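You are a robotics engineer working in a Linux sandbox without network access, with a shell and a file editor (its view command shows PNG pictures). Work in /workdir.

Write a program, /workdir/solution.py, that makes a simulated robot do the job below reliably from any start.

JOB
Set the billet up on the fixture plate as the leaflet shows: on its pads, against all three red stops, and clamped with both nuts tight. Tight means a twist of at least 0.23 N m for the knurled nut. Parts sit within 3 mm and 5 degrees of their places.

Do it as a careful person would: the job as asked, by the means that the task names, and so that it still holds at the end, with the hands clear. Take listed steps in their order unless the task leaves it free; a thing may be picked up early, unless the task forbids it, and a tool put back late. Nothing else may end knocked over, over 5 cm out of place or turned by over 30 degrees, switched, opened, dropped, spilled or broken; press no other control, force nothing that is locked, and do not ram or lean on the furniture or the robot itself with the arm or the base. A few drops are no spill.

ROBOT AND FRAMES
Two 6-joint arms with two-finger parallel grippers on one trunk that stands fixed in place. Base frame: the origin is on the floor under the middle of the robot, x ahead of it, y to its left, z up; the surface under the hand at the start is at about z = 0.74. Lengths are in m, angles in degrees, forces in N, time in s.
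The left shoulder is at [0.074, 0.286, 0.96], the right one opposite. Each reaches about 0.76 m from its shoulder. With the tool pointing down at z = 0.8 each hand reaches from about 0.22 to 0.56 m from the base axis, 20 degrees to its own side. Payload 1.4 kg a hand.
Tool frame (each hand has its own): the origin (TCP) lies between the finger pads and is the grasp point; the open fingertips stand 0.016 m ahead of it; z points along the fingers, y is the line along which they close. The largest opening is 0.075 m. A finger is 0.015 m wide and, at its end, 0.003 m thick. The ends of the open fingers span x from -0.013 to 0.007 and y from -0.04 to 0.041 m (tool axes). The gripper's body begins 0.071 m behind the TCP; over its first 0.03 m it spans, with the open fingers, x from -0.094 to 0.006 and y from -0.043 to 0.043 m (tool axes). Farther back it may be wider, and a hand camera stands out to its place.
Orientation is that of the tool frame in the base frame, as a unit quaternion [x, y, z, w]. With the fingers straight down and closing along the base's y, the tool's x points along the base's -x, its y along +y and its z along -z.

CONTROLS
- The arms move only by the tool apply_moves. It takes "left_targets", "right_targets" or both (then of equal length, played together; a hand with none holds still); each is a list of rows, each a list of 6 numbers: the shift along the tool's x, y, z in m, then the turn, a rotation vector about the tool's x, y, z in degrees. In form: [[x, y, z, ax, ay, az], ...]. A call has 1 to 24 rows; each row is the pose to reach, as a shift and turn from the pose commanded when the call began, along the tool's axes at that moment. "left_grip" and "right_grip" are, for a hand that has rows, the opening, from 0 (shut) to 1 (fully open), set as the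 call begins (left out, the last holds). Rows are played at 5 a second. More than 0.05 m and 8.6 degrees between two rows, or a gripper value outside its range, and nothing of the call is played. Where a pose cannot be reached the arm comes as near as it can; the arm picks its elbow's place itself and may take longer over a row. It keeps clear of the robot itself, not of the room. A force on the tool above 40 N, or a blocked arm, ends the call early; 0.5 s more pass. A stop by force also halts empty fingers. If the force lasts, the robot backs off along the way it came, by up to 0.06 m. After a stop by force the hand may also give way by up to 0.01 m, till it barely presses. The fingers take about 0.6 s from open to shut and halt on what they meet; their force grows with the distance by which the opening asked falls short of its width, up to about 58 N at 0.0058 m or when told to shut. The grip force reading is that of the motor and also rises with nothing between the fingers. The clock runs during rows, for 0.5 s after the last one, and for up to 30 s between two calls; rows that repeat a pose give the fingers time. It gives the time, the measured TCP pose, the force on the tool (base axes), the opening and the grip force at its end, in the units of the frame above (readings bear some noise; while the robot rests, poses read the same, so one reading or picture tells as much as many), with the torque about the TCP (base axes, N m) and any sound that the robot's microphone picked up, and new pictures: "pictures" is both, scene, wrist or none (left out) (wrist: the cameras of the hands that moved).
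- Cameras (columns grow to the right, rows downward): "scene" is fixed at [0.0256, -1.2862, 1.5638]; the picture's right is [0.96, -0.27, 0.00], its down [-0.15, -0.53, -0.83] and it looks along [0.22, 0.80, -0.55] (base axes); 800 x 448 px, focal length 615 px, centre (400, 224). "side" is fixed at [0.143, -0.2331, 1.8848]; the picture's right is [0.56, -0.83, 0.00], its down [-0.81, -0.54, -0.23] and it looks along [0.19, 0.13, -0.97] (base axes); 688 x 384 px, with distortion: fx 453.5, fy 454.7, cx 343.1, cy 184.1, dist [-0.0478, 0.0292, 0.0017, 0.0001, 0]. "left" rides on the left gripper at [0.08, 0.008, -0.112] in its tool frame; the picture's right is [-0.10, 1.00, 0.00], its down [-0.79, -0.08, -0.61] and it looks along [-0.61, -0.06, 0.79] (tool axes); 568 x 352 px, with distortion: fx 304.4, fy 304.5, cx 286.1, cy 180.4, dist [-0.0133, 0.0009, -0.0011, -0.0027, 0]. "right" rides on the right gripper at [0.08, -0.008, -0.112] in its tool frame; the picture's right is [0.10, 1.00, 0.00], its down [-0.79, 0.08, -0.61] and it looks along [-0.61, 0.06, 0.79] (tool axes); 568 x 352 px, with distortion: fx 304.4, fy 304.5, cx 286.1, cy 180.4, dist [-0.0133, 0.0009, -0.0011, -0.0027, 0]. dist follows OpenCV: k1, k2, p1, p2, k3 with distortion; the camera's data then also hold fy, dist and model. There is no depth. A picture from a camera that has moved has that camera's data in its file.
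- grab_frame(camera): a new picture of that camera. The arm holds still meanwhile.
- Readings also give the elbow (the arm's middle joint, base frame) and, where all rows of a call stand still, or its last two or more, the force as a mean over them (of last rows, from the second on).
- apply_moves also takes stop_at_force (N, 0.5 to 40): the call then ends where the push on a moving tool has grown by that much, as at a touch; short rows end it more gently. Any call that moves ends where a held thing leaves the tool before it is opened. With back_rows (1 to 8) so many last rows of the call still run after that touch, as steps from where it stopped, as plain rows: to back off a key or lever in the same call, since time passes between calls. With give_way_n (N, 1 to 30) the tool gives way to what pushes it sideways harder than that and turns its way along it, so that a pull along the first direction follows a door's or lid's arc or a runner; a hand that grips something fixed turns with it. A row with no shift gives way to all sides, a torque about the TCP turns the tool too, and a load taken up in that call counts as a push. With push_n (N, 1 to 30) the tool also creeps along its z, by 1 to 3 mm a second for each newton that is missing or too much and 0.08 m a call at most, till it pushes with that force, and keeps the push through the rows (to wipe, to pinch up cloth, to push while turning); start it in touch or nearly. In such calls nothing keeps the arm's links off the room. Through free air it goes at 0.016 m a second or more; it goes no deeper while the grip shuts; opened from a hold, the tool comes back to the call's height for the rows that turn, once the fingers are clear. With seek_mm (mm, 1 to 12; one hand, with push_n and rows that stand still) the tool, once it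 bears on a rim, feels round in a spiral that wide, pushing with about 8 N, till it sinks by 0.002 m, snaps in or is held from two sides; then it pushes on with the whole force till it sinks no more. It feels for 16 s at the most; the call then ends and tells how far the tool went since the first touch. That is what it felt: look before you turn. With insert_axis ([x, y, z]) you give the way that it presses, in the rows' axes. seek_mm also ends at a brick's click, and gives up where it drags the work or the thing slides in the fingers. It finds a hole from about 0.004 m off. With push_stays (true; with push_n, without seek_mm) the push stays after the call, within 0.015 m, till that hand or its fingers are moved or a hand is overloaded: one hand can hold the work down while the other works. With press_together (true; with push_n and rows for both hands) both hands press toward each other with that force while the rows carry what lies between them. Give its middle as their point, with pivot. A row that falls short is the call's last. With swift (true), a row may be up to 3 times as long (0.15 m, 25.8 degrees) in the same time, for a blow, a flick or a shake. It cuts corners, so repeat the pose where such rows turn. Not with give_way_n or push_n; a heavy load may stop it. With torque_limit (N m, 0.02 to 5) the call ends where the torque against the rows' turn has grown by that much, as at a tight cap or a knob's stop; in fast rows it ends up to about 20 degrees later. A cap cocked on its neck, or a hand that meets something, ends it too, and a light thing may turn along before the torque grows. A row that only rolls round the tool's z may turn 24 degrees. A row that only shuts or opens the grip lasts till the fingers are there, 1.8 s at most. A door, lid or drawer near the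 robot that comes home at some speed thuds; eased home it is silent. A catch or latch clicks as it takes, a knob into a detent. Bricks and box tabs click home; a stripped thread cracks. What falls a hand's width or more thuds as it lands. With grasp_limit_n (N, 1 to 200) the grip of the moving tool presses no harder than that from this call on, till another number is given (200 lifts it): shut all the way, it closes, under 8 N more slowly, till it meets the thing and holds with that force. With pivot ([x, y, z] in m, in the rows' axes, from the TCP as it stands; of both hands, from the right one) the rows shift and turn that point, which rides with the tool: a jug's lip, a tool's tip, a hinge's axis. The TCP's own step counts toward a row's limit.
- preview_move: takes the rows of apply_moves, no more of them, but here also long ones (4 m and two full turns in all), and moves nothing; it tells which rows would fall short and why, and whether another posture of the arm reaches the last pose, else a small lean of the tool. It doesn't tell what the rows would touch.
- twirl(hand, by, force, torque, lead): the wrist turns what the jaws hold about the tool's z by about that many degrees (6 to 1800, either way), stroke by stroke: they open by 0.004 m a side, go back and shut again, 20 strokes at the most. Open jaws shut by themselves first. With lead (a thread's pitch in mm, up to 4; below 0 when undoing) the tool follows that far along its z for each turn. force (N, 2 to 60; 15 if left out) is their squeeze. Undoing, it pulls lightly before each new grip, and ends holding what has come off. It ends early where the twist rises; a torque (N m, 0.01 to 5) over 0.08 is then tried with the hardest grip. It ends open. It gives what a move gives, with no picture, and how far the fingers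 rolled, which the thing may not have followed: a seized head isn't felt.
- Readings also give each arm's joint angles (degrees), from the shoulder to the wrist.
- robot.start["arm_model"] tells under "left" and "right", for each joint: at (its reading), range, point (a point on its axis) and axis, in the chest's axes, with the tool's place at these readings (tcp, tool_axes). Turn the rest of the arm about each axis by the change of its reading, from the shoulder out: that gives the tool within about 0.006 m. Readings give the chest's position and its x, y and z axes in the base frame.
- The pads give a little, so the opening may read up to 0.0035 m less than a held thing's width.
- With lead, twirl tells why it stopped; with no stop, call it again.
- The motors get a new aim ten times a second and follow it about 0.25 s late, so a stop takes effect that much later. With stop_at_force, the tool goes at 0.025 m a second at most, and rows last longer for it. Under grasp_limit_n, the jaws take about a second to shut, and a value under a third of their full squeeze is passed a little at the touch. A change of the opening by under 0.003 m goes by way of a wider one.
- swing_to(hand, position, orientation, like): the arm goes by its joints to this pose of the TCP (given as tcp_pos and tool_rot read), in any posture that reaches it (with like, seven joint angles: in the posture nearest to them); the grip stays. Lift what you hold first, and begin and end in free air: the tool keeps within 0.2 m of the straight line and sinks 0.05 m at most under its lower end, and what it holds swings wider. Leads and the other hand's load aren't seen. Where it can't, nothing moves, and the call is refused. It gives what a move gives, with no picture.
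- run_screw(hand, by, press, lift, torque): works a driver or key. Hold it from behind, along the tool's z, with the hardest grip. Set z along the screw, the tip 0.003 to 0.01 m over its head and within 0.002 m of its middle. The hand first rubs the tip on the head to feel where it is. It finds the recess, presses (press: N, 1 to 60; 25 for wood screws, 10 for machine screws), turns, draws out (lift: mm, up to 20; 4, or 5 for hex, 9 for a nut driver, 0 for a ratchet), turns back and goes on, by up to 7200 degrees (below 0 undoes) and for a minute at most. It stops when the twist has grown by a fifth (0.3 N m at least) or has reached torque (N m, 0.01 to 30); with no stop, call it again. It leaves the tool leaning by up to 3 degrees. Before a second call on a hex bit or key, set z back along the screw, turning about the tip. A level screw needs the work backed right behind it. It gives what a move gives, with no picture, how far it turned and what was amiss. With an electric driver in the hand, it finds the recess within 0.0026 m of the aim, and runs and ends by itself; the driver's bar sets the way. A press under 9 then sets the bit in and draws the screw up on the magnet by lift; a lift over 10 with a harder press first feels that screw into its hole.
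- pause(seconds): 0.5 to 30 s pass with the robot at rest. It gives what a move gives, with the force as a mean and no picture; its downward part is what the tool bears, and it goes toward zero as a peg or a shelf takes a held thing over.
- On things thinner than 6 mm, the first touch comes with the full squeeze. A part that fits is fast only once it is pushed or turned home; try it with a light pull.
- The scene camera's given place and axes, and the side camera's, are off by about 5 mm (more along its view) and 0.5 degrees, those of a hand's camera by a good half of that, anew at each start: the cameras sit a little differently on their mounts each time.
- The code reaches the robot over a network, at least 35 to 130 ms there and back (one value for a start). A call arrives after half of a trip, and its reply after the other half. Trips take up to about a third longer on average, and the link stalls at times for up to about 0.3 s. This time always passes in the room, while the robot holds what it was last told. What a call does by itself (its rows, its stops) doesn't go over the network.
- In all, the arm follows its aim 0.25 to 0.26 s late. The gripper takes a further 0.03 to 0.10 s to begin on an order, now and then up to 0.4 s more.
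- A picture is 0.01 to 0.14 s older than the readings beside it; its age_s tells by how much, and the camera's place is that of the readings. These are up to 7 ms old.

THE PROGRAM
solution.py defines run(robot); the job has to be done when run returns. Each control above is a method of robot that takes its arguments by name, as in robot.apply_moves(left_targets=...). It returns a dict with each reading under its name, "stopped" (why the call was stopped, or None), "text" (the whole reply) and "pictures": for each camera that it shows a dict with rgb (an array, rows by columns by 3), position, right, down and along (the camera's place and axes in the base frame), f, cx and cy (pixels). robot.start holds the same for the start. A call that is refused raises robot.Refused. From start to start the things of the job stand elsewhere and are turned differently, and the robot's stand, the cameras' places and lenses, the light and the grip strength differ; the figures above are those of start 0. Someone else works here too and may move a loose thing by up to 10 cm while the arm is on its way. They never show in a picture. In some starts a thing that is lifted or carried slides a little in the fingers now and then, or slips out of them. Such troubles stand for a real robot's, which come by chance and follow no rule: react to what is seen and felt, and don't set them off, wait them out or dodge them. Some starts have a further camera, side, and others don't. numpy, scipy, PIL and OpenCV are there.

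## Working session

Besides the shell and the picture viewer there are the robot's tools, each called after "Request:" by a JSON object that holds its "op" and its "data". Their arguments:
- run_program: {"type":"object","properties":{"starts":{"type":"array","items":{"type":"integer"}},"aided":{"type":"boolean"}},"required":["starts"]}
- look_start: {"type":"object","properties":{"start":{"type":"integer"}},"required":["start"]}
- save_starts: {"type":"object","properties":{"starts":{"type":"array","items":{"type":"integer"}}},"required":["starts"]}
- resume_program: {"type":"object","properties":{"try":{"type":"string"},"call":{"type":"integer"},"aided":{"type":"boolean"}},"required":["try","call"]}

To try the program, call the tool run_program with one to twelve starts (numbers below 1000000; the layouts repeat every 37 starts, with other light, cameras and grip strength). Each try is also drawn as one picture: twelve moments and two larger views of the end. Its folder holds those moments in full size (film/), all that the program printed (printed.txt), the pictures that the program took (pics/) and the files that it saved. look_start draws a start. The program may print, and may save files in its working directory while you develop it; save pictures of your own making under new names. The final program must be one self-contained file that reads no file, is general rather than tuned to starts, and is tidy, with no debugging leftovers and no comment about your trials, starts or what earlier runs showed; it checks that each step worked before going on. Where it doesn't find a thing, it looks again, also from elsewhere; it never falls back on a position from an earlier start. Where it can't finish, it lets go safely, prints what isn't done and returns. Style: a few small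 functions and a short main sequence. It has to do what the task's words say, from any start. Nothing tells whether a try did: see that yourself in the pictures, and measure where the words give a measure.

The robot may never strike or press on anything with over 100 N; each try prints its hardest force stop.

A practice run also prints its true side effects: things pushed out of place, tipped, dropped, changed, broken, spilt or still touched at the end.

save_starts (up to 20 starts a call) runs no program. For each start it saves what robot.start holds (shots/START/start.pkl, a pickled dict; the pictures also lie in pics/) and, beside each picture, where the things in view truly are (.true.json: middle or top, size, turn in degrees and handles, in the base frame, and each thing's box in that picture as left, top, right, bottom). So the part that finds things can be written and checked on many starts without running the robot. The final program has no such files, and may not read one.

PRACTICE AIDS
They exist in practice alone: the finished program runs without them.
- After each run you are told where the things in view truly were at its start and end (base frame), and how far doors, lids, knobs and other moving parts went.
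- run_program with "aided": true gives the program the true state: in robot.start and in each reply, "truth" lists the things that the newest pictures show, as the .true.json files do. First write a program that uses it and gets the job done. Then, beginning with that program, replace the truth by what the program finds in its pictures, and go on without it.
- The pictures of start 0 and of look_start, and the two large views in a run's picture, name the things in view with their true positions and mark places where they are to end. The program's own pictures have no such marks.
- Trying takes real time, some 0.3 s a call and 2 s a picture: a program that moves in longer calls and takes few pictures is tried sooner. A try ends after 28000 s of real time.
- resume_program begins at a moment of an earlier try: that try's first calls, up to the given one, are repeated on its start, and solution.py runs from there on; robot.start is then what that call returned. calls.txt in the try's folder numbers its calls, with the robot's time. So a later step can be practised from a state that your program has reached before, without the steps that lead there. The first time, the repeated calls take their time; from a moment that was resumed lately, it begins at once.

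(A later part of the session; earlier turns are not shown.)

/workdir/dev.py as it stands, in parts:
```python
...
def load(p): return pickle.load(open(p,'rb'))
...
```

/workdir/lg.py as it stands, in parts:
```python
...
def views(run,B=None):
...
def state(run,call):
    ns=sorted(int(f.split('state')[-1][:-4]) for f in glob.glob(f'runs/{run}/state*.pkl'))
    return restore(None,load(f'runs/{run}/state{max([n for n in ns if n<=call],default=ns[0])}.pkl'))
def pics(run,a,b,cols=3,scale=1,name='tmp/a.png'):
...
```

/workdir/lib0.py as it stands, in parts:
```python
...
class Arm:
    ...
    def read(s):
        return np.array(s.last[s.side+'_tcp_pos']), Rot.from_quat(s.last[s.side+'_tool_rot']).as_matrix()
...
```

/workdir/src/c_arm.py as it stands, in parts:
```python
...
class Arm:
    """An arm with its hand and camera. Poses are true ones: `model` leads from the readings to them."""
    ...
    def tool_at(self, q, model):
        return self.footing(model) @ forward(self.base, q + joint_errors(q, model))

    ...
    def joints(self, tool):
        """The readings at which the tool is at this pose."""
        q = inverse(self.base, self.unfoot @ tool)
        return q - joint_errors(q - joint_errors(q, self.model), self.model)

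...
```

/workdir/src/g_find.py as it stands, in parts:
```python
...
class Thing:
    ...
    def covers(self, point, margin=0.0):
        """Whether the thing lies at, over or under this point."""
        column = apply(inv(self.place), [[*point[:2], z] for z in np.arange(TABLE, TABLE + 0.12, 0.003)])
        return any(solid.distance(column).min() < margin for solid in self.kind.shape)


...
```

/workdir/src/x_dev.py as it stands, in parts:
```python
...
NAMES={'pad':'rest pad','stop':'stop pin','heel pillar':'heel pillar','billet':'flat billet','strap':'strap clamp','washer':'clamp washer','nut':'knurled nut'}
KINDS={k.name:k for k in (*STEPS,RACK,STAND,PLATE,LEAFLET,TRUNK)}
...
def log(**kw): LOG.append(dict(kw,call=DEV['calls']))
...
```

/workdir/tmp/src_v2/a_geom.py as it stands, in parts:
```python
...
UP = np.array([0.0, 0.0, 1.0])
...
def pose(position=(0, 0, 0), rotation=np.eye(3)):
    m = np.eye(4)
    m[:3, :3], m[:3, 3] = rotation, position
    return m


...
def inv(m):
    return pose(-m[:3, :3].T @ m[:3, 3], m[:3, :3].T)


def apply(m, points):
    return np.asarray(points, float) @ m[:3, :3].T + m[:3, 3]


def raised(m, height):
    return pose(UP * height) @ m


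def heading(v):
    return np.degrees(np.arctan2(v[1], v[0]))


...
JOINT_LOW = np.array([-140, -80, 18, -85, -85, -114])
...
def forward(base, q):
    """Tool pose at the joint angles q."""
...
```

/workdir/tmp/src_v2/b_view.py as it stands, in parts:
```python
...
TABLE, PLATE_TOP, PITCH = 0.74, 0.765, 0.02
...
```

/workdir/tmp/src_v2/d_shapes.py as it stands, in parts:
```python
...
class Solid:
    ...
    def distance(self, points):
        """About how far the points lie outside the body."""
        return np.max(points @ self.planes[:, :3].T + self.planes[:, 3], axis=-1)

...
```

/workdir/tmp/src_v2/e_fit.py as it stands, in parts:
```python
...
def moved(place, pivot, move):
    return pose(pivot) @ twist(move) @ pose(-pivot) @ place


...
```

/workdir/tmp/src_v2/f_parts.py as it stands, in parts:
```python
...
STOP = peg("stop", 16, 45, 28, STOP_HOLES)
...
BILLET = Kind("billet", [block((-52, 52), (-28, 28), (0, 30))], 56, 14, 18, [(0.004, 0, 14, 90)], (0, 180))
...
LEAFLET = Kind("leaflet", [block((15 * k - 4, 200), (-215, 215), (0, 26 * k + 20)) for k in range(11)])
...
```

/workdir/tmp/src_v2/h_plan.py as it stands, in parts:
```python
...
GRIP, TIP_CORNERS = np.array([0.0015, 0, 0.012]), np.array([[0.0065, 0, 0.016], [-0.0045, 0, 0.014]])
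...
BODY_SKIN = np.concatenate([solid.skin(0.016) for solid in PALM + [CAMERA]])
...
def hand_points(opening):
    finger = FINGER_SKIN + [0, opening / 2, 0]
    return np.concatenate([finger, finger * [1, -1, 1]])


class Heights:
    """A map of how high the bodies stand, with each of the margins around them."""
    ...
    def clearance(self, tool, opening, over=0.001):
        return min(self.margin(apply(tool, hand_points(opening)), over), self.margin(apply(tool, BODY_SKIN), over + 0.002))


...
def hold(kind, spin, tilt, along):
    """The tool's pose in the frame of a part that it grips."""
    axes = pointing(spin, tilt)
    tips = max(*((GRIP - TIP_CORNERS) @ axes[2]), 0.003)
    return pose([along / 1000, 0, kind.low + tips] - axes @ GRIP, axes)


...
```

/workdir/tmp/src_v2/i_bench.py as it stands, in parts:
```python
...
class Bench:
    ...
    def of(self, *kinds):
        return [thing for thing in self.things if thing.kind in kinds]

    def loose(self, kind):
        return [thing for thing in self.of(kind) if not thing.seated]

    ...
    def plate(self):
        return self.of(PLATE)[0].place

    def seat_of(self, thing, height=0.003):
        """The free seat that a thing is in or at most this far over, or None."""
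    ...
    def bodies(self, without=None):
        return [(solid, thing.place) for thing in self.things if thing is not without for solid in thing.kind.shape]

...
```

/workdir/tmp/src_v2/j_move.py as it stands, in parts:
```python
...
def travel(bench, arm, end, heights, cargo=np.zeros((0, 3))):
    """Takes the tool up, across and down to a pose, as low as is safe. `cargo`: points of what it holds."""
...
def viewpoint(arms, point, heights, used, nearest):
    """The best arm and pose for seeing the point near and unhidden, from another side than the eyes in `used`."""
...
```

```bash
cd /workdir; cat > tmp/x.py <<'EOF'
exec(open('lg.py').read())
B=state('025_start5',244); A=B.arms[1]; V,N=views('025_start5')
print([c for c in V if 240<c<256])
th=[t for t in B.loose(STOP) if B.seat_of(t) is not None][0]
A.reply={'left_opening':.032}
def fake(self,path,opening=None,**o):
    print('play',len(path)); print(np.c_[np.array(path),[self.tool_at(q,self.model)[:3,3]*1e3 for q in path]].round(0)); self.aim=forward(self.base,path[-1]+self.bias); self.q=path[-1]; return True
Arm.play=fake
H=Heights(B.bodies()); used=[]
for k in range(2):
    arm,tool=viewpoint([A],th.centre,H,used,.17); travel(B,arm,tool,H); used.append((tool@A.mount)[:3,3])
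EOF
python - < tmp/x.py; sed -n '244,253p' runs/025_start5/calls.txt
```

```text
[248, 255]
play 3
[[-41.  58.  45.  76.   2.  31. 420.  14. 859.]
 [-41.  58.  41.  80.   2.  31. 420.  14. 875.]
 [-41.  59.  36.  84.   2.  31. 419.  14. 890.]]
play 3
[[-41.  56.  42.  78.   3.  27. 420.   8. 890.]
 [-41.  52.  48.  73.   4.  22. 419.   4. 890.]
 [-40.  49.  54.  67.   5.  17. 418.  -1. 890.]]
play 4
[[-40.  49.  58.  63.   5.  17. 418.  -1. 874.]
 [-40.  50.  61.  60.   5.  17. 418.  -1. 858.]
 [-40.  50.  63.  57.   5.  17. 418.  -1. 842.]
 [-40.  51.  65.  54.   5.  17. 418.  -1. 826.]]
play 4
[[-40.  50.  63.  57.   5.  17. 418.  -1. 842.]
 [-40.  50.  61.  60.   5.  17. 418.  -1. 858.]
 [-40.  49.  58.  63.   5.  17. 418.  -1. 874.]
 [-40.  49.  54.  67.   5.  17. 418.  -1. 890.]]
play 23
[[ -40.   49.   55.   67.    5.   12.  415.    2.  890.]
 [ -39.   48.   56.   67.    5.    6.  413.    4.  890.]
 [ -39.   48.   56.   67.    5.    1.  410.    6.  890.]
 [ -39.   48.   57.   67.    5.   -4.  408.    8.  890.]
 [ -38.   47.   57.   68.    5.  -10.  406.    9.  890.]
 [ -38.   47.   58.   68.    4.  -15.  405.   10.  890.]
 [ -37.   47.   59.   68.    4.  -21.  403.   11.  891.]
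 [ -37.   47.   59.   68.    4.  -26.  403.   12.  891.]
 [ -36.   46.   60.   68.    4.  -31.  402.   12.  891.]
 [ -36.   46.   60.   68.    4.  -37.  402.   13.  891.]
 [ -35.   46.   61.   68.    4.  -42.  402.   14.  891.]
 [ -35.   45.   62.   69.    3.  -48.  403.   14.  892.]
 [ -34.   45.   62.   69.    3.  -53.  404.   15.  892.]
 [ -34.   45.   63.   69.    3.  -58.  406.   15.  892.]
 [ -34.   44.   63.   69.    3.  -64.  408.   16.  892.]
 [ -33.   44.   64.   69.    3.  -69.  410.   18.  892.]
 [ -33.   44.   65.   69.    3.  -75.  412.   19.  892.]
 [ -32.   43.   65.   69.    3.  -80.  415.   21.  892.]
 [ -32.   43.   66.   70.    2.  -85.  418.   23.  891.]
 [ -31.   43.   66.   70.    2.  -91.  422.   25.  891.]
 [ -31.   42.   67.   70.    2.  -96.  425.   28.  891.]
 [ -30.   42.   68.   70.    2. -102.  429.   31.  890.]
 [ -30.   42.   68.   70.    2. -107.  432.   34.  890.]]
play 4
[[ -30.   42.   71.   67.    2. -107.  432.   34.  873.]
 [ -30.   43.   73.   63.    2. -107.  432.   34.  857.]
 [ -30.   44.   75.   60.    2. -107.  432.   34.  840.]
 [ -30.   46.   77.   57.    2. -107.  432.   34.  823.]]
244 504.0 s apply_moves
245 505.3 s apply_moves
246 506.4 s apply_moves
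247 507.8 s apply_moves
248 508.6 s apply_moves
249 510.1 s apply_moves
250 515.3 s apply_moves
251 516.7 s apply_moves
252 518.2 s apply_moves
253 521.6 s apply_moves
```

```bash
cd /workdir; grep -vE "hardest at [0-9]+ N$" runs/025_start23/notes.txt | awk '$1>=130 && $1<=190' | cut -c1-160; cat > tmp/x.py <<'EOF'
exec(open('lg.py').read())
B=state('025_start23',200); V,N=views('025_start23',B)
for n in N:
    if n['call'] in(157,204) and n['tool'] is not None:
        T=n['tool']; print(T, B.arms[0].joints(T)); 
        pts=apply(T,np.concatenate([hand_points(.015),BODY_SKIN]))
        for t in B.things:
            for s in t.kind.shape:
                d=s.distance(apply(inv(t.place),pts)).min()
                if d<.012: print(t.kind.name,t.place[:3,3],d*1e3)
        for t in n['now'] or []:
            if 'pad' in t['name']: print(t['centre'],t['tilt'])
for n in N:
    if n['call'] in(199,150,151,152,153) and n['tool'] is not None and n['now']: print(n['line'],[(t['centre'],t['tilt']) for t in n['now'] if 'pad' in t['name']])
pics('025_start23',185,212)
EOF
python - < tmp/x.py
```

```text
130 plugs 37
130 plugs 44
130 refine [2.16 1.62] [ 0.  -0.3 -0.3]
130 confirm True [ 0.  -0.3 -0.3  0.   0.   0. ]
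130 --- checkpoint
130 plan pad left (30, 0, 0) 1.6 4.3 direct
138 approach [(1.61, array([-1.7,  0. ,  0.3]))]
138 refine [2.17 1.65] [-0.  -0.   0.1]
142 refine [2.16 1.65 1.68] [-0.   0.2  0.4]
145 gripped 0.0145 [ 0.3 -0.9  0.4]
150 plugs 61
150 line up [ 1.5  2.  -0.1] [1.48 1.14 0.23 0.25 0.26] [-1.1 -0.1 -0.6]
157 insert 0 0 [ 0.2 -0.8] [ 4.4 -4.1 12.4] [ 1. -1.  4.]
159 plugs 59
159 line up [-0.   0.1  0.4] [1.17 1.23 0.22 0.25 0.23] [0. 0. 0.]
166 insert 0 0 [-1.   0.1] [-0.6 -0.5 -0.3] [-3.  3.  1.]
168 --- checkpoint
174 plugs 62
174 plugs 71
174 refine [2.06 1.92] [ 0.3 -0.4 -0.1]
174 confirm True [ 0.3 -0.4 -0.1  0.   0.   0. ]
174 --- checkpoint
174 plan pad right (35, 0, 0) 2.1 4.9 direct
182 approach [(1.03, array([-2.3, -2.1,  1.4])), (0.9, array([-2.2, -2.2,  1.4]))]
182 refine [1.37 1.61] [-0.3 -0.5  0.9]
187 refine [1.33 1.57 1.28] [ 0.2 -0.1 -0.4]
[[-0.83 -0.25  0.5   0.5 ]
 [-0.23  0.97  0.11 -0.07]
 [-0.51 -0.02 -0.86  0.8 ]
 [ 0.    0.    0.    1.  ]] [29.98 42.23 92.19 14.54  7.18 11.74]
pad [ 0.5  -0.06  0.75] 1.4644067064100394
[0.507, -0.062, 0.778] 1
[0.399, 0.236, 0.753] 0
[0.54, -0.06, 0.765] 0
[[-0.58  0.71  0.4   0.51]
 [ 0.58  0.71 -0.41 -0.14]
 [-0.57 -0.   -0.82  0.79]
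 [ 0.    0.    0.    1.  ]] [26.12 48.34 82.03 36.1  31.4  66.45]
plate [ 0.52 -0.1   0.77] 7.338263229811459
plate [ 0.52 -0.1   0.77] 11.923799950950775
[0.5, -0.06, 0.765] 0
[0.52, -0.14, 0.765] 1
[0.54, -0.06, 0.765] 0
150 line up [ 1.5  2.  -0.1] [1.48 1.14 0.23 0.25 0.26] [-1.1 -0.1 -0.6] [([0.499, -0.06, 0.798], 0), ([0.399, 0.236, 0.753], 0), ([0.54, -0.06, 0.765], 0)]
199 line up [ 0.8 -0.3 -0.2] [1.15 1.03 0.47 0.49 0.5 ] [-1.4 -0.1 -0.7] [([0.5, -0.06, 0.765], 0), ([0.522, -0.14, 0.8], 1), ([0.54, -0.06, 0.765], 0)]
```

View /workdir/tmp/a.png

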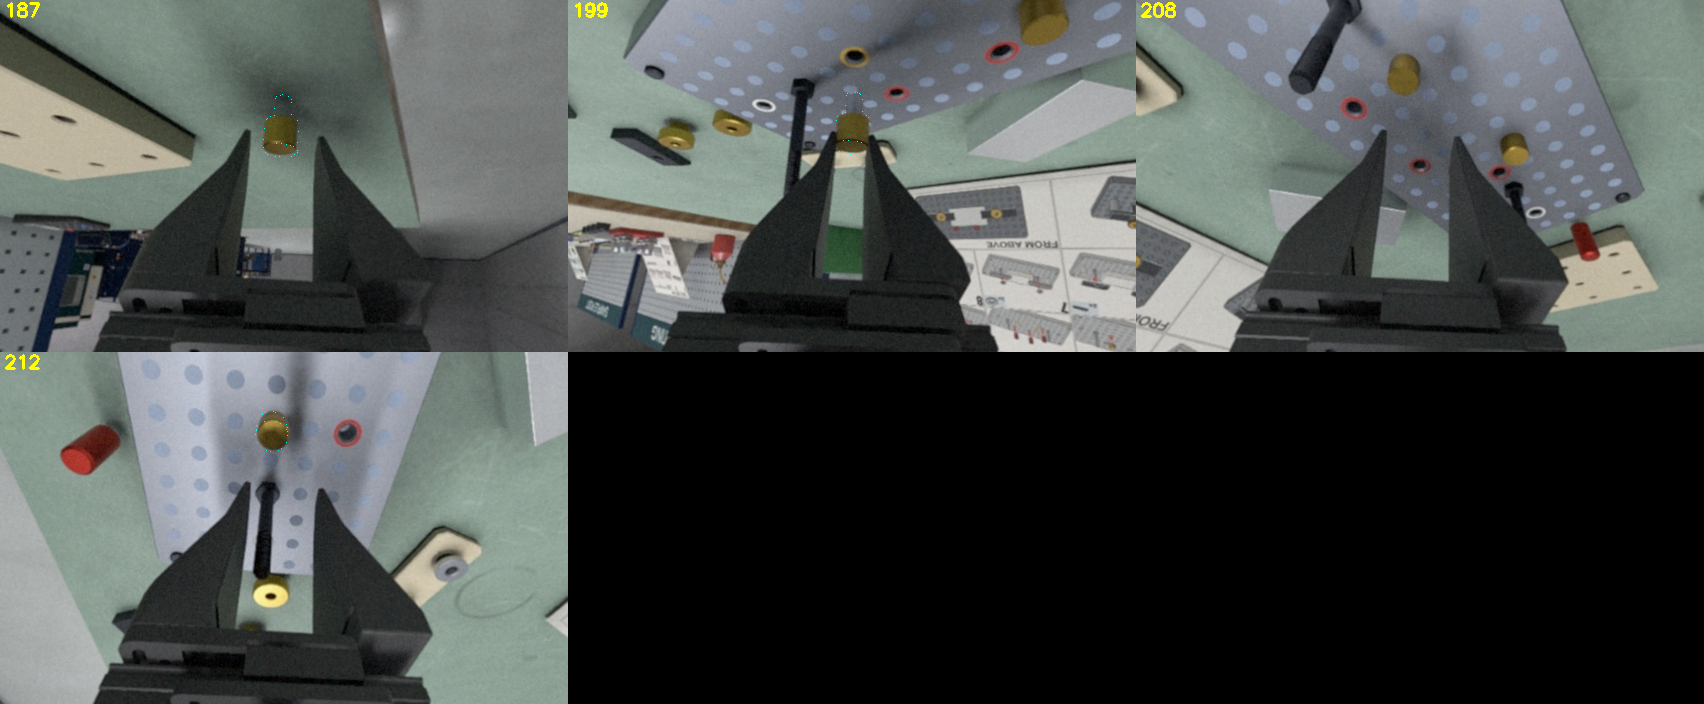

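```bash
cd /workdir; grep -h "billet" runs/025_start13/notes.txt | head; cat > tmp/x.py <<'EOF'
exec(open('lg.py').read())
JOINT_LOW[2]=28
for r,c in(('025_start23',397),('025_start28',411),('025_start31',341)):
    B=state(r,c); th=B.of(BILLET)[0]; H=Heights(B.bodies(th)); L=B.of(LEAFLET)[0]
    print(r,th.place[:3,3],heading(th.place[:,0]),'plate',B.plate[:2,3],'leaflet',L.place[:2,3],heading(L.place[:,0]))
    res=[]
    for arm in B.arms:
      for spin,tilt,along,yaw,roll in itertools.product((0,180),range(-60,80,5),(0,-20,20,-35,35),(0,-8,8,-16,16,-24,24),(0,-6,6,-12,12)):
        T=th.place@hold(BILLET,spin,tilt,along); g=apply(T,GRIP)
        T=moved(T,g,np.r_[0,0,0,th.place[:3,:3]@[roll,0,yaw]])
        room=min(arm.room(T),arm.room(raised(T,.02)))
        if room>2: res.append((arm.side,spin,tilt,along,yaw,roll,round(room),H.clearance(T,.075)))
    print(len(res),sum(r[-1]>0 for r in res))
    ok=sorted([r for r in res if r[-1]>0],key=lambda r:(r[4]/7)**2+(r[5]/5)**2+(r[3]/20)**2+(r[2]/25)**2)
    for o in ok[:6]: print('  ',o)
EOF
python - < tmp/x.py
```

```text
295 plan billet right (20, 0, 0) 0.8 2.6 direct
320 billet low [-5.5 -5.8  3.6] [ 1. -1. -4.]
321 billet [2.3 3.  0.6] [-5. -4.  0.]
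322 billet [ 1.9  3.7 -0.6] [-4. -4.  5.]
323 billet [ 1.1  3.1 -2.4] [-0. -0.  2.]Traceback (most recent call last):
  File "<stdin>", line 4, in <module>
IndexError: list index out of range
```

View /workdir/runs/025_start28/film.png

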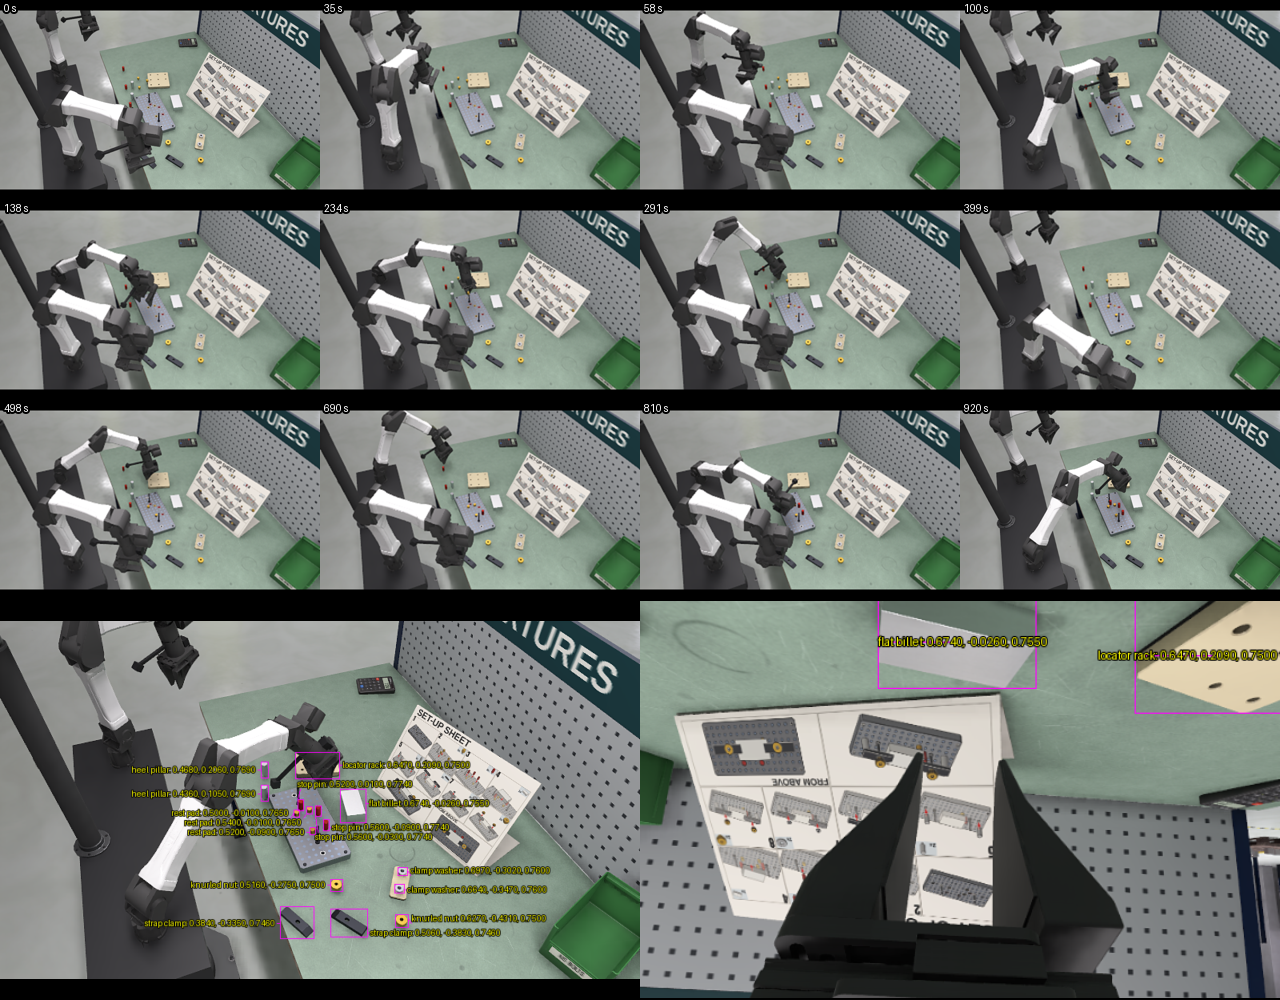

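```bash
cd /workdir; sed -i "s/(('025_start23',397),('025_start28',411),('025_start31',341))/(('025_start23',392),('025_start28',408),('025_start31',338))/" tmp/x.py; python - < tmp/x.py
```

```text
025_start23 [ 0.65 -0.08  0.74] 127.24186485624477 plate [ 0.52 -0.1 ] leaflet [ 0.83 -0.1 ] -6.000000000000001
946 1
   ('left', 180, 45, 35, 24, 6, 7, 0.004)
025_start28 [ 0.68 -0.02  0.74] 78.88779748559243 plate [ 0.52 -0.05] leaflet [ 0.84 -0.17] 16.0
301 3
   ('right', 0, 40, -35, -16, -12, 3, 0.01)
   ('right', 0, 40, -20, -24, -12, 4, 0.016)
   ('right', 0, 40, -35, -24, -12, 13, 0.016)
025_start31 [ 0.68 -0.12  0.74] 170.12356772439978 plate [ 0.52 -0.05] leaflet [ 0.83 -0.06] 18.0
1221 22
   ('right', 180, 40, 35, 0, 0, 16, 0.006)
   ('right', 180, 45, 35, 0, 0, 29, 0.002)
   ('right', 180, 35, 35, 0, -6, 10, 0.006)
   ('right', 180, 40, 35, -8, 0, 6, 0.006)
   ('right', 180, 40, 35, 0, -6, 25, 0.006)
   ('right', 180, 40, 35, 0, 6, 4, 0.01)
```

```bash
cd /workdir; cat > tmp/x.py <<'EOF'
exec(open('lg.py').read())
JOINT_LOW[2]=28
for r,c in(('025_start23',392),('025_start28',408),('025_start31',338)):
    B=state(r,c); th=B.of(BILLET)[0]; H=Heights(B.bodies(th)); L=B.of(LEAFLET)[0]
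    res=[]
    for arm in B.arms:
      for spin,tilt,along,yaw,roll in itertools.product((0,180),range(-60,80,3),(-42,42,-35,35),(0,-8,8,-16,16,-24,24),(0,-6,6,-12,12)):
        T=th.place@hold(BILLET,spin,tilt,along); g=apply(T,GRIP)
        T=moved(T,g,np.r_[0,0,0,th.place[:3,:3]@[roll,0,yaw]])
        room=min(arm.room(T),arm.room(raised(T,.02)))
        if room>2:
            pts=apply(T,np.concatenate([hand_points(.075),BODY_SKIN]))
            d=min((s.distance(apply(inv(t.place),pts)).min(),t.kind.name,k) for t in B.things if t is not th and t.covers(th.centre,.2) for k,s in enumerate(t.kind.shape))
            res.append((arm.side,spin,tilt,along,yaw,roll,round(room),H.clearance(T,.075),round(d[0]*1e3,1),d[1:],round(pts[:,2].min()*1e3)))
    print(r,len(res),sum(r[7]>0 for r in res))
    ok=sorted(res,key=lambda r:(r[4]/7)**2+(r[5]/5)**2+(r[3]/20)**2+(r[2]/25)**2+max(6-r[8],0))
    for o in ok[:8]: print('  ',o)
EOF
python - < tmp/x.py
```

```text
025_start23 1375 2
   ('left', 180, 45, 35, 8, 0, 7, 0.0, -2.0, ('plate', 0), 754)
   ('left', 180, 48, 35, 0, 0, 12, 0.0, -3.6, ('plate', 0), 754)
   ('left', 180, 51, 35, 0, 6, 14, 0.0, -1.7, ('plate', 0), 750)
   ('left', 180, 45, 35, 16, 6, 4, 0.0, 1.9, ('plate', 0), 750)
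   ('left', 180, 51, 35, 0, 0, 20, 0.0, -4.1, ('plate', 0), 753)
   ('left', 180, 48, 35, 8, 6, 11, 0.0, -1.9, ('plate', 0), 750)
   ('left', 180, 45, 35, 16, 0, 10, 0.0, 0.1, ('plate', 0), 754)
   ('left', 180, 45, 42, 8, 6, 6, 0.0, -1.4, ('plate', 0), 750)
025_start28 433 5
   ('right', 0, 69, -35, 0, -6, 4, 0.0, 4.1, ('plate', 0), 705)
   ('right', 0, 57, -35, 0, -12, 6, 0.0, 6.4, ('plate', 0), 733)
   ('right', 0, 54, -42, 0, -12, 4, 0.0, 7.6, ('plate', 0), 741)
   ('right', 0, 69, -42, 0, -6, 6, 0.0, 4.1, ('plate', 0), 705)
   ('right', 0, 60, -35, 0, -12, 10, 0.0, 5.2, ('plate', 0), 726)
   ('right', 0, 57, -42, 0, -12, 9, 0.0, 5.9, ('plate', 0), 733)
   ('right', 0, 63, 35, -8, -12, 4, 0.0, 6.2, ('plate', 0), 716)
   ('right', 0, 60, -42, 0, -12, 12, 0.0, 5.2, ('plate', 0), 726)
025_start31 1828 77
   ('right', 180, 39, 35, 0, 0, 13, 0.016, 8.1, ('pad', 0), 754)
   ('right', 180, 36, 42, 0, 0, 8, 0.016, 13.6, ('pad', 0), 754)
   ('right', 180, 36, 35, 0, -6, 14, 0.006, 10.9, ('pad', 0), 750)
   ('right', 180, 39, 42, 0, 0, 18, 0.016, 11.4, ('pad', 0), 754)
   ('right', 180, 39, 35, 0, -6, 23, 0.01, 8.2, ('pad', 0), 750)
   ('right', 180, 42, 42, 0, 0, 26, 0.01, 8.3, ('pad', 0), 754)
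   ('right', 180, 33, 42, 0, -6, 9, 0.006, 10.8, ('plate', 2), 750)
   ('right', 180, 42, 35, 0, 0, 22, 0.006, 4.2, ('pad', 0), 754)
```

```bash
cd /workdir; awk '$1>=85 && $1<=110' runs/025_start31/notes.txt | cut -c1-160; awk '$1>=712 && $1<=750' runs/025_start14/notes.txt | cut -c1-160; cat > tmp/x.py <<'EOF'
exec(open('lg.py').read())
for r,a,b,nm in (('025_start31',88,106,'pad'),('025_start14',715,737,'nut')):
  for l in load(f'runs/{r}/log.pkl'):
    T=l.get('truth') or l.get('now')
    if a<=l['call']<=b and T: print(l['call'],[(t['centre'],t['tilt']) for t in T if nm in t['name']])
pics('025_start31',90,99,name='tmp/b.png'); pics('025_start14',716,733)
a=cv2.imread('tmp/a.png'); b=cv2.imread('tmp/b.png'); cv2.imwrite('tmp/a.png',np.vstack([b[:352],a[:704]]))
EOF
python - < tmp/x.py
```

```text
92 stock [15, 14] lea0.88 rac1.53 was1.13 bil1.29 str1.76 str1.48 nut1.53 nut1.49 sto1.50 sto1.17 sto1.16 pad1.48 pad1.42 pad1.05 was1.17 was1.16 hee1.29 hee0.9
92 --- checkpoint
92 plan pad left (15, 0, 0) 0.5 1.5 direct
98 approach []
98 refine [-0.02  0.01] [-0.  0. -0.]
98 TROUBLE the pad is no longer where it was
98 --- checkpoint
106 search 3 [(1.5, array([0.429, 0.201, 0.753]), 1.0), (1.23, array([0.488, 0.258, 0.754]), 1.0), (1.12, array([0.467, 0.42 , 0.748]), 0.0)]
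106 plan pad left (-40, 0, 0) 5.2 9.2 direct
714 approach [(2.05, array([-0.2, -0.4, -0.3])), (0.86, array([3.1, 0.3, 2.3]))]
714 refine [2.04 2.26] [-0.   0.  -0.1]
721 refine [2.04 2.25 2.  ] [ 0.   0.2 -0.5]
727 gripped 0.0233 [ 8.2 -0.5  5.5]
729 TROUBLE the nut was not picked up
729 --- checkpoint
737 search 3 [(1.29, array([ 0.4  , -0.549,  0.75 ]), 1.0)]
737 plan nut right (5, 0, 0) 0.2 0.4 direct
742 approach [(1.25, array([-0.4,  0.1, -0.7]))]
742 refine [2.14 2.22] [ 0.  -0.  -0.2]
749 refine [2.14 2.21 1.9 ] [-0.1 -0.  -0.2]
89 [([0.446, 0.358, 0.753], 0), ([0.484, 0.264, 0.76], 0), ([0.428, 0.204, 0.753], 0)]
91 [([0.446, 0.358, 0.753], 0), ([0.484, 0.264, 0.76], 0), ([0.428, 0.204, 0.753], 0)]
95 [([0.466, 0.423, 0.748], 90), ([0.484, 0.264, 0.76], 0), ([0.428, 0.204, 0.753], 0)]
98 [([0.466, 0.423, 0.748], 90), ([0.484, 0.264, 0.76], 0), ([0.428, 0.204, 0.753], 0)]
98 [([0.466, 0.423, 0.748], 90), ([0.484, 0.264, 0.76], 0), ([0.428, 0.204, 0.753], 0)]
101 [([0.466, 0.423, 0.748], 90), ([0.484, 0.264, 0.76], 0), ([0.428, 0.204, 0.753], 0)]
103 [([0.466, 0.423, 0.748], 90), ([0.484, 0.264, 0.76], 0), ([0.428, 0.204, 0.753], 0)]
106 [([0.466, 0.423, 0.748], 90), ([0.484, 0.264, 0.76], 0), ([0.428, 0.204, 0.753], 0)]
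721 [([0.37, -0.07, 0.835], 0), ([0.401, -0.553, 0.75], 0)]
721 [([0.37, -0.07, 0.835], 0), ([0.401, -0.553, 0.75], 0)]
727 [([0.37, -0.07, 0.835], 0), ([0.398, -0.55, 0.75], 0)]
732 [([0.37, -0.07, 0.835], 0), ([0.398, -0.55, 0.75], 0)]
734 [([0.37, -0.07, 0.835], 0), ([0.398, -0.55, 0.75], 0)]
737 [([0.37, -0.07, 0.835], 0), ([0.398, -0.55, 0.75], 0)]
```

View /workdir/tmp/a.png

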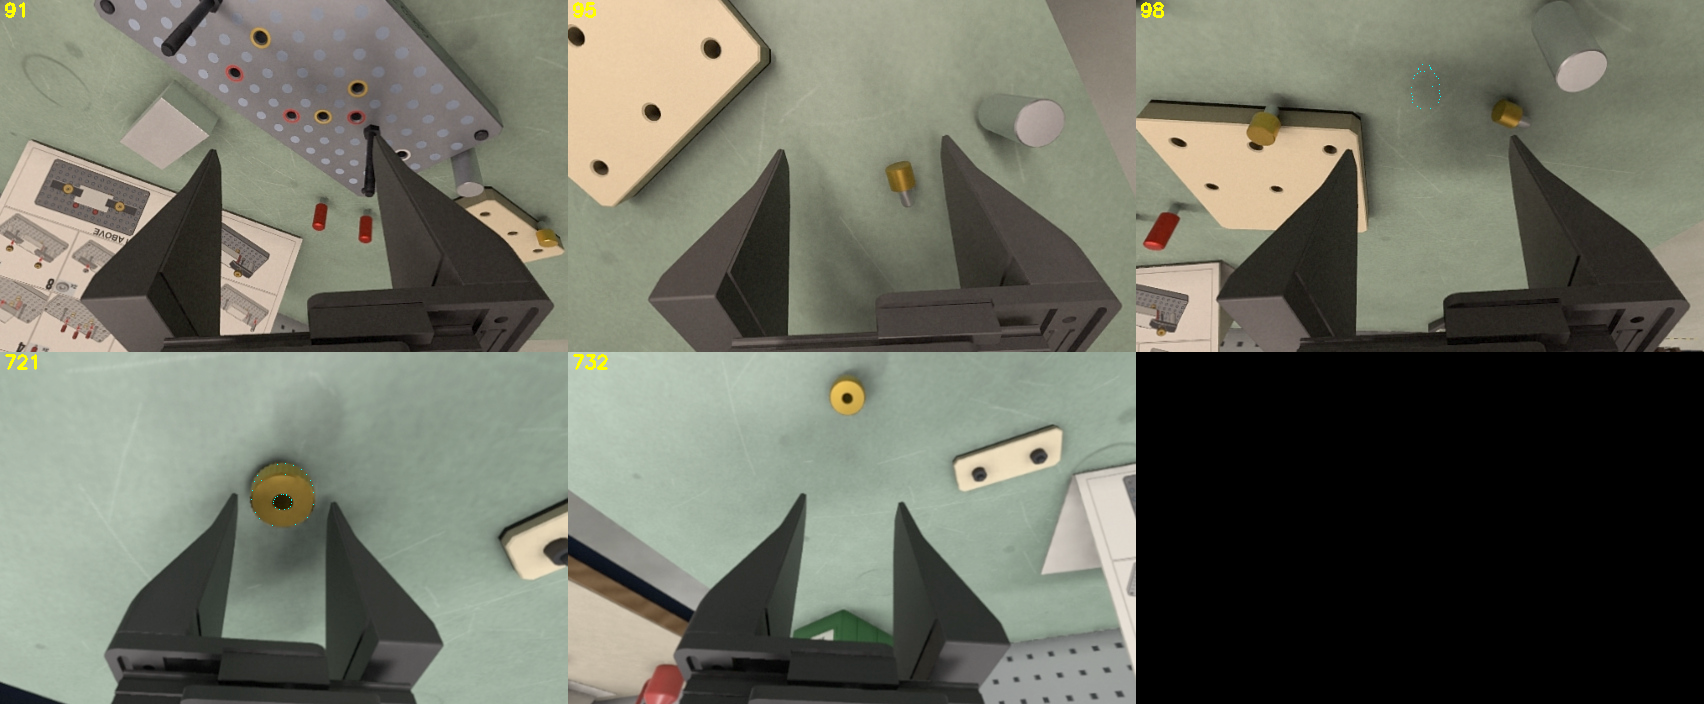

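```bash
cd /workdir; cat > tmp/x.py <<'EOF'
exec(open('lg.py').read())
for l in load('runs/025_start14/log.pkl'):
    if 700<=l['call']<=760:
        if 'settle' in l: print(l['call'],l['side'],l['settle'],l['bias'],l['miss']*1e3)
        if 'view' in l: print(l['call'],'view q',l['view']['q'])
        if 'line' in l: print(l['line'][:200])
EOF
python - < tmp/x.py; grep -E "stroke|tighten|thread" runs/025_start14/notes.txt | head -24 | cut -c1-150
```

```text
701 CALL stopped in row 3 (right hand): the torque grew by the amount asked; the commanded pose is now the measured one
701 stroke 2 7 [-0.8  1.8  0. ] [-0.14, -0.14, -0.16] 0.0279
706 view q [37.01 43.53 66.01 70.49  0.02  1.91]
708 view q [  45.45   22.57   99.87   58.2     0.01 -108.59]
708 plugs 15
708 plugs 19
708 refine [2.2  2.13] [-0.1  0.  -1.4]
708 confirm True [ 0.   0.1 -1.4 -0.   0.   0. ]
708 --- checkpoint
708 plan nut right (0, 0, 0) 0.1 0.3 direct
711 view q [-31.27  41.92  87.59  51.57  -8.3  -96.06]
714 view q [-35.65  53.87  64.4   62.32   1.18   4.46]
714 approach [(2.05, array([-0.2, -0.4, -0.3])), (0.86, array([3.1, 0.3, 2.3]))]
714 refine [2.04 2.26] [-0.   0.  -0.1]
716 right 0 [0. 0. 0. 0. 0. 0.] [11.41  2.06  0.67]
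717 right 1 [-0.74 -1.23  2.   -1.11  0.23  0.36] [ 4.7  -1.17  0.66]
718 right 2 [-0.9  -1.71  2.   -1.46  0.33  0.54] [ 7.11 -3.78  3.55]
719 right 0 [-0.9  -1.71  2.   -1.46  0.33  0.54] [ 6.88 -3.58  6.28]
720 right 1 [-0.97 -1.48  2.   -1.49  0.43  0.45] [ 5.58 -3.54  4.13]
721 view q [-36.68  56.46  70.13  52.85   1.59   5.15]
721 refine [2.04 2.25 2.  ] [ 0.   0.2 -0.5]
722 right 0 [-0.97 -1.48  2.   -1.49  0.43  0.45] [ 5.32 -3.91  3.36]
723 right 1 [-0.99 -1.64  2.   -1.7   0.39  0.38] [ 6.4  -4.86  3.09]
724 right 2 [-1.01 -1.76  2.   -1.58  0.34  0.31] [ 6.68 -5.09  4.71]
725 right 3 [-1.02 -1.73  2.   -1.52  0.29  0.24] [ 6.06 -5.33  4.6 ]
726 right 4 [-0.97 -1.7   2.   -1.48  0.25  0.16] [ 5.86 -5.19  5.66]
727 gripped 0.0233 [ 8.2 -0.5  5.5]
729 TROUBLE the nut was not picked up
729 --- checkpoint
732 view q [-34.52  32.44  76.13  62.31   0.66  -8.53]
734 view q [-32.82  41.28  60.58  77.94  11.34  82.61]
737 view q [ -37.08   39.19   64.67   78.92   -8.11 -101.43]
737 search 3 [(1.29, array([ 0.4  , -0.549,  0.75 ]), 1.0)]
737 plan nut right (5, 0, 0) 0.2 0.4 direct
739 view q [ -26.83   39.13   95.24   46.84    0.66 -105.54]
742 view q [-35.09  46.98  76.48  52.08   1.82   4.57]
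742 approach [(1.25, array([-0.4,  0.1, -0.7]))]
742 refine [2.14 2.22] [ 0.  -0.  -0.2]
744 right 0 [0. 0. 0. 0. 0. 0.] [11.62  2.56  0.66]
745 right 1 [-0.78 -1.17  2.   -1.13  0.24  0.29] [ 4.29 -0.89  0.17]
746 right 2 [-0.89 -1.62  2.   -1.4   0.48  0.5 ] [ 5.45 -2.89  2.19]
747 right 0 [-0.89 -1.62  2.   -1.4   0.48  0.5 ] [ 5.91 -3.97  4.79]
748 right 1 [-0.92 -1.76  2.   -1.88  0.47  0.45] [ 6.28 -4.43  3.94]
749 view q [-36.24  50.27  81.36  42.48   2.37   5.57]
749 refine [2.14 2.21 1.9 ] [-0.1 -0.  -0.2]
750 right 0 [-0.92 -1.76  2.   -1.88  0.47  0.45] [ 7.48 -5.07  4.22]
751 right 1 [-0.95 -1.73  2.   -1.59  0.46  0.32] [ 4.94 -3.59  2.5 ]
752 right 2 [-0.95 -1.62  2.   -1.15  0.45  0.19] [ 3.52 -3.28  3.37]
753 right 3 [-0.95 -1.5   2.   -1.11  0.29  0.07] [ 3.14 -3.    3.4 ]
754 right 4 [-0.95 -1.39  2.   -1.15  0.14 -0.06] [ 2.31 -2.61  1.31]
755 gripped 0.029 [3.7 0.3 1. ]
760 view q [ 18.6   16.08 110.3   54.8   -4.57 -90.15]
760 plugs 36
760 line up [ 0.8 -0.1  0.3] [1.63 1.57 1.53 0.86 0.9 ] [ 0.4 -0.1  0.2]
592 thread 175 1.2 [ -3.  -1. -11.]
598 tighten right 0 175
605 stroke 0 169 [ 0.   0.  -0.2] [0.06, 0.04, 0.05] 0.029
612 stroke 0 169 [-0.8  1.  -0.5] [-0.01, 0.06, 0.08] 0.0288
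621 stroke 0 169 [-0.9  1.4 -2.2] [0.01, 0.01, 0.03] 0.0279
628 stroke 0 169 [-0.6  1.  -1.7] [0.09, -0.13, 0.03] 0.0288
635 stroke 0 169 [-0.7  1.2 -0.8] [-0.08, 0.09, 0.05] 0.029
642 stroke 0 169 [-0.6  0.5 -2.2] [-0.03, -0.03, 0.06] 0.0279
651 stroke 0 169 [-0.5  1.1 -1.7] [0.21, -0.21, 0.1] 0.0286
658 stroke 0 169 [-1.4  1.9 -1.4] [0.21, 0.02, 0.04] 0.029
665 stroke 0 169 [-1.1  1.4 -2.2] [0.0, 0.03, 0.03] 0.0281
672 stroke 0 169 [-0.8  1.1 -1.5] [-0.03, 0.12, 0.09] 0.0279
681 stroke 0 169 [-1.3  1.8 -1.1] [0.38, -0.24, 0.05] 0.0288
688 stroke 0 167 [-0.7  1.3 -0.2] [-0.11, 0.1, 0.47] 0.0286
694 stroke 1 7 [-1.8  3.8  0. ] [0.02, -0.39, 0.02] 0.0279
701 stroke 2 7 [-0.8  1.8  0. ] [-0.14, -0.14, -0.16] 0.0279
770 thread 175 0.7 [ -3.  -1. -10.]
776 tighten right 0 175
783 stroke 0 169 [ 0.6  1.4 -1.6] [0.32, -0.24, 0.04] 0.0277
790 stroke 0 169 [ 0.8  0.2 -2. ] [0.22, -0.58, 0.03] 0.0288
797 stroke 0 169 [ 0.8  0.3 -2.5] [0.25, -0.41, 0.02] 0.029
804 stroke 0 169 [ 0.6  1.4 -1.4] [0.3, -0.45, 0.06] 0.0279
811 stroke 0 169 [ 0.8  0.8 -2.2] [0.19, -0.55, 0.05] 0.0286
818 stroke 0 168 [ 0.8  0.9 -1.6] [0.34, -0.48, 0.05] 0.029
```

```bash
cd /workdir; cat > tmp/i1.py <<'EOF'
exec(open('lg.py').read())
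import sys
RUN=globals().get('RUN','025')
for d in sorted(glob.glob(f'runs/{RUN}_*')):
    run=d[5:]; L=load(f'{d}/log.pkl'); B=state(run,0); P=B.plate
    Pt=pose([round((P[0,3]-.02)/.05)*.05+.02,round(P[1,3]/.05)*.05,PLATE_TOP]); D=P@inv(Pt)
    N=[l for l in L if 'line' in l]
    for k,n in enumerate(N):
        if ' line up' in n['line'] and n['kind'] in('pad','stop','heel pillar','washer','nut'):
            K=KINDS[n['kind']]; c=apply(n['place'],[0,0,K.height/2]); T=n['tool']
            tr=[apply(D,t['centre']) for t in n['now'] if t['name']==NAMES[n['kind']]]
            t=min(tr,key=lambda p:np.linalg.norm(p-c)); corr=(n['seat'][:3,3]-min([(P@s)[:3,3] for s in K.seats],key=lambda s:np.linalg.norm(s-n['seat'][:3,3])))
            ah=np.cross(T[:3,1],UP); ah/=np.linalg.norm(ah); e=t+corr-c; e0=t+corr-apply(n['before'],[0,0,K.height/2])
            tilt=np.degrees(np.arcsin(-T[2,0]))
            nx=N[k+1]['line'] if 'insert' in N[k+1]['line'] else N[k+2]['line']
            z=float(nx.split('] [')[1].split()[-1])
            if abs(tilt)>=20 or z>7: print(run[9:].ljust(3),n['call'],n['kind'][:4],'tilt %3d'%tilt,'err ahead/side/z',np.array([e@ah,e@T[:3,1],e[2]])*1e3,'prior',np.array([e0@ah,e0@T[:3,1],e0[2]])*1e3,'corr ah %.1f'%(corr@ah*1e3),'FAIL' if z>7 else '')
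EOF
python - < tmp/i1.py
```

```text
14  302 stop tilt  18 err ahead/side/z [-1.41 -0.08  0.53] prior [-0.61 -0.08  1.42] corr ah -0.2 FAIL
17  386 heel tilt  23 err ahead/side/z [-0.9   0.15 -0.45] prior [-0.55  0.13  0.01] corr ah 1.3 
17  423 heel tilt -43 err ahead/side/z [ 1.51 -0.23  3.34] prior [ 0.52  0.19 -2.08] corr ah -0.2 
17  515 wash tilt  20 err ahead/side/z [-1.43  0.68 -0.12] prior [-0.98  0.56  0.47] corr ah -0.5 
17  543 wash tilt  25 err ahead/side/z [-2.29 -0.16  0.15] prior [-2.35 -0.03  0.06] corr ah -0.9 
2   107 pad tilt  44 err ahead/side/z [-1.24 -0.33 -0.44] prior [-1.37 -0.08 -0.94] corr ah -0.7 
2   143 pad tilt   5 err ahead/side/z [ 0.62 -0.37 -1.55] prior [ 0.91 -0.42 -1.34] corr ah -0.3 FAIL
2   282 stop tilt  39 err ahead/side/z [-0.58 -0.19 -0.71] prior [-0.7  -0.14 -1.07] corr ah 0.1 
2   420 heel tilt  34 err ahead/side/z [-1.24  0.19 -0.73] prior [-1.41 -0.08 -1.03] corr ah -0.5 
23  113 pad tilt  24 err ahead/side/z [-1.7   0.54  0.21] prior [-1.79  0.46  0.09] corr ah 0.2 
23  150 pad tilt  29 err ahead/side/z [ 0.36  0.66 -1.47] prior [ 1.    0.52 -0.37] corr ah 2.0 FAIL
23  159 pad tilt  29 err ahead/side/z [ 0.28 -0.28 -1.01] prior [ 0.26 -0.25 -1.04] corr ah 0.0 
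23  199 pad tilt  34 err ahead/side/z [ 2.5   0.43 -2.27] prior [ 3.26  0.37 -0.91] corr ah 0.8 Traceback (most recent call last):
  File "<stdin>", line 16, in <module>
IndexError: list index out of range
```

```bash
cd /workdir; sed -i "s/nx=N\[k+1\].*/nx=next(m['line'] for m in N[k+1:] if ' insert' in m['line'])/; s/if abs(tilt)>=20 or z>7/if (abs(tilt)>=28 or z>7)/" tmp/i1.py; python - < tmp/i1.py | tail -n +5
```

```text
2   282 stop tilt  39 err ahead/side/z [-0.58 -0.19 -0.71] prior [-0.7  -0.14 -1.07] corr ah 0.1 
2   420 heel tilt  34 err ahead/side/z [-1.24  0.19 -0.73] prior [-1.41 -0.08 -1.03] corr ah -0.5 
23  150 pad tilt  29 err ahead/side/z [ 0.36  0.66 -1.47] prior [ 1.    0.52 -0.37] corr ah 2.0 FAIL
23  159 pad tilt  29 err ahead/side/z [ 0.28 -0.28 -1.01] prior [ 0.26 -0.25 -1.04] corr ah 0.0 
23  199 pad tilt  34 err ahead/side/z [ 2.5   0.43 -2.27] prior [ 3.26  0.37 -0.91] corr ah 0.8 
23  232 stop tilt  10 err ahead/side/z [ 0.25  0.16 -0.34] prior [  0.41   0.58 -11.09] corr ah 2.4 FAIL
23  330 stop tilt -48 err ahead/side/z [ 93.37 -41.48  45.86] prior [ 94.01 -40.52  30.51] corr ah 79.7 
23  376 stop tilt  49 err ahead/side/z [-0.53  0.13 -1.07] prior [-0.55  0.37 -1.1 ] corr ah -0.3 FAIL
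23  383 stop tilt  49 err ahead/side/z [-0.42 -0.45 -1.19] prior [-0.47 -0.23 -1.34] corr ah 0.0 
28  142 pad tilt  29 err ahead/side/z [-1.09  0.02 -0.51] prior [-0.58  0.05  0.33] corr ah -0.6 
28  283 pad tilt  39 err ahead/side/z [-1.44  0.28 -0.68] prior [-1.39  0.21 -0.52] corr ah 0.1 
28  393 stop tilt  28 err ahead/side/z [ 1.19  0.43 -2.04] prior [ 2.09  0.4  -0.63] corr ah -0.4 FAIL
28  399 stop tilt  29 err ahead/side/z [ 1.36 -0.31 -1.55] prior [ 1.5  -0.11 -1.34] corr ah -0.3 
31  133 pad tilt  59 err ahead/side/z [-0.31 -0.34 -1.25] prior [-0.31 -0.41 -0.87] corr ah 0.6 FAIL
31  139 pad tilt  59 err ahead/side/z [-0.43 -0.08 -1.64] prior [-0.43 -0.21 -1.6 ] corr ah 0.7 
31  210 pad tilt  19 err ahead/side/z [-0.23  0.63 -0.  ] prior [0.04 0.29 0.33] corr ah 1.9 FAIL
31  326 stop tilt  33 err ahead/side/z [-0.62  0.44 -0.88] prior [-0.33  0.4  -0.32] corr ah 0.2 
5   145 pad tilt   4 err ahead/side/z [ 0.65 -0.37 -1.11] prior [ 0.31 -0.09 -1.38] corr ah -0.2 FAIL
5   326 stop tilt -39 err ahead/side/z [-0.33  0.34  0.91] prior [-0.64  0.34  0.94] corr ah -0.1 
```

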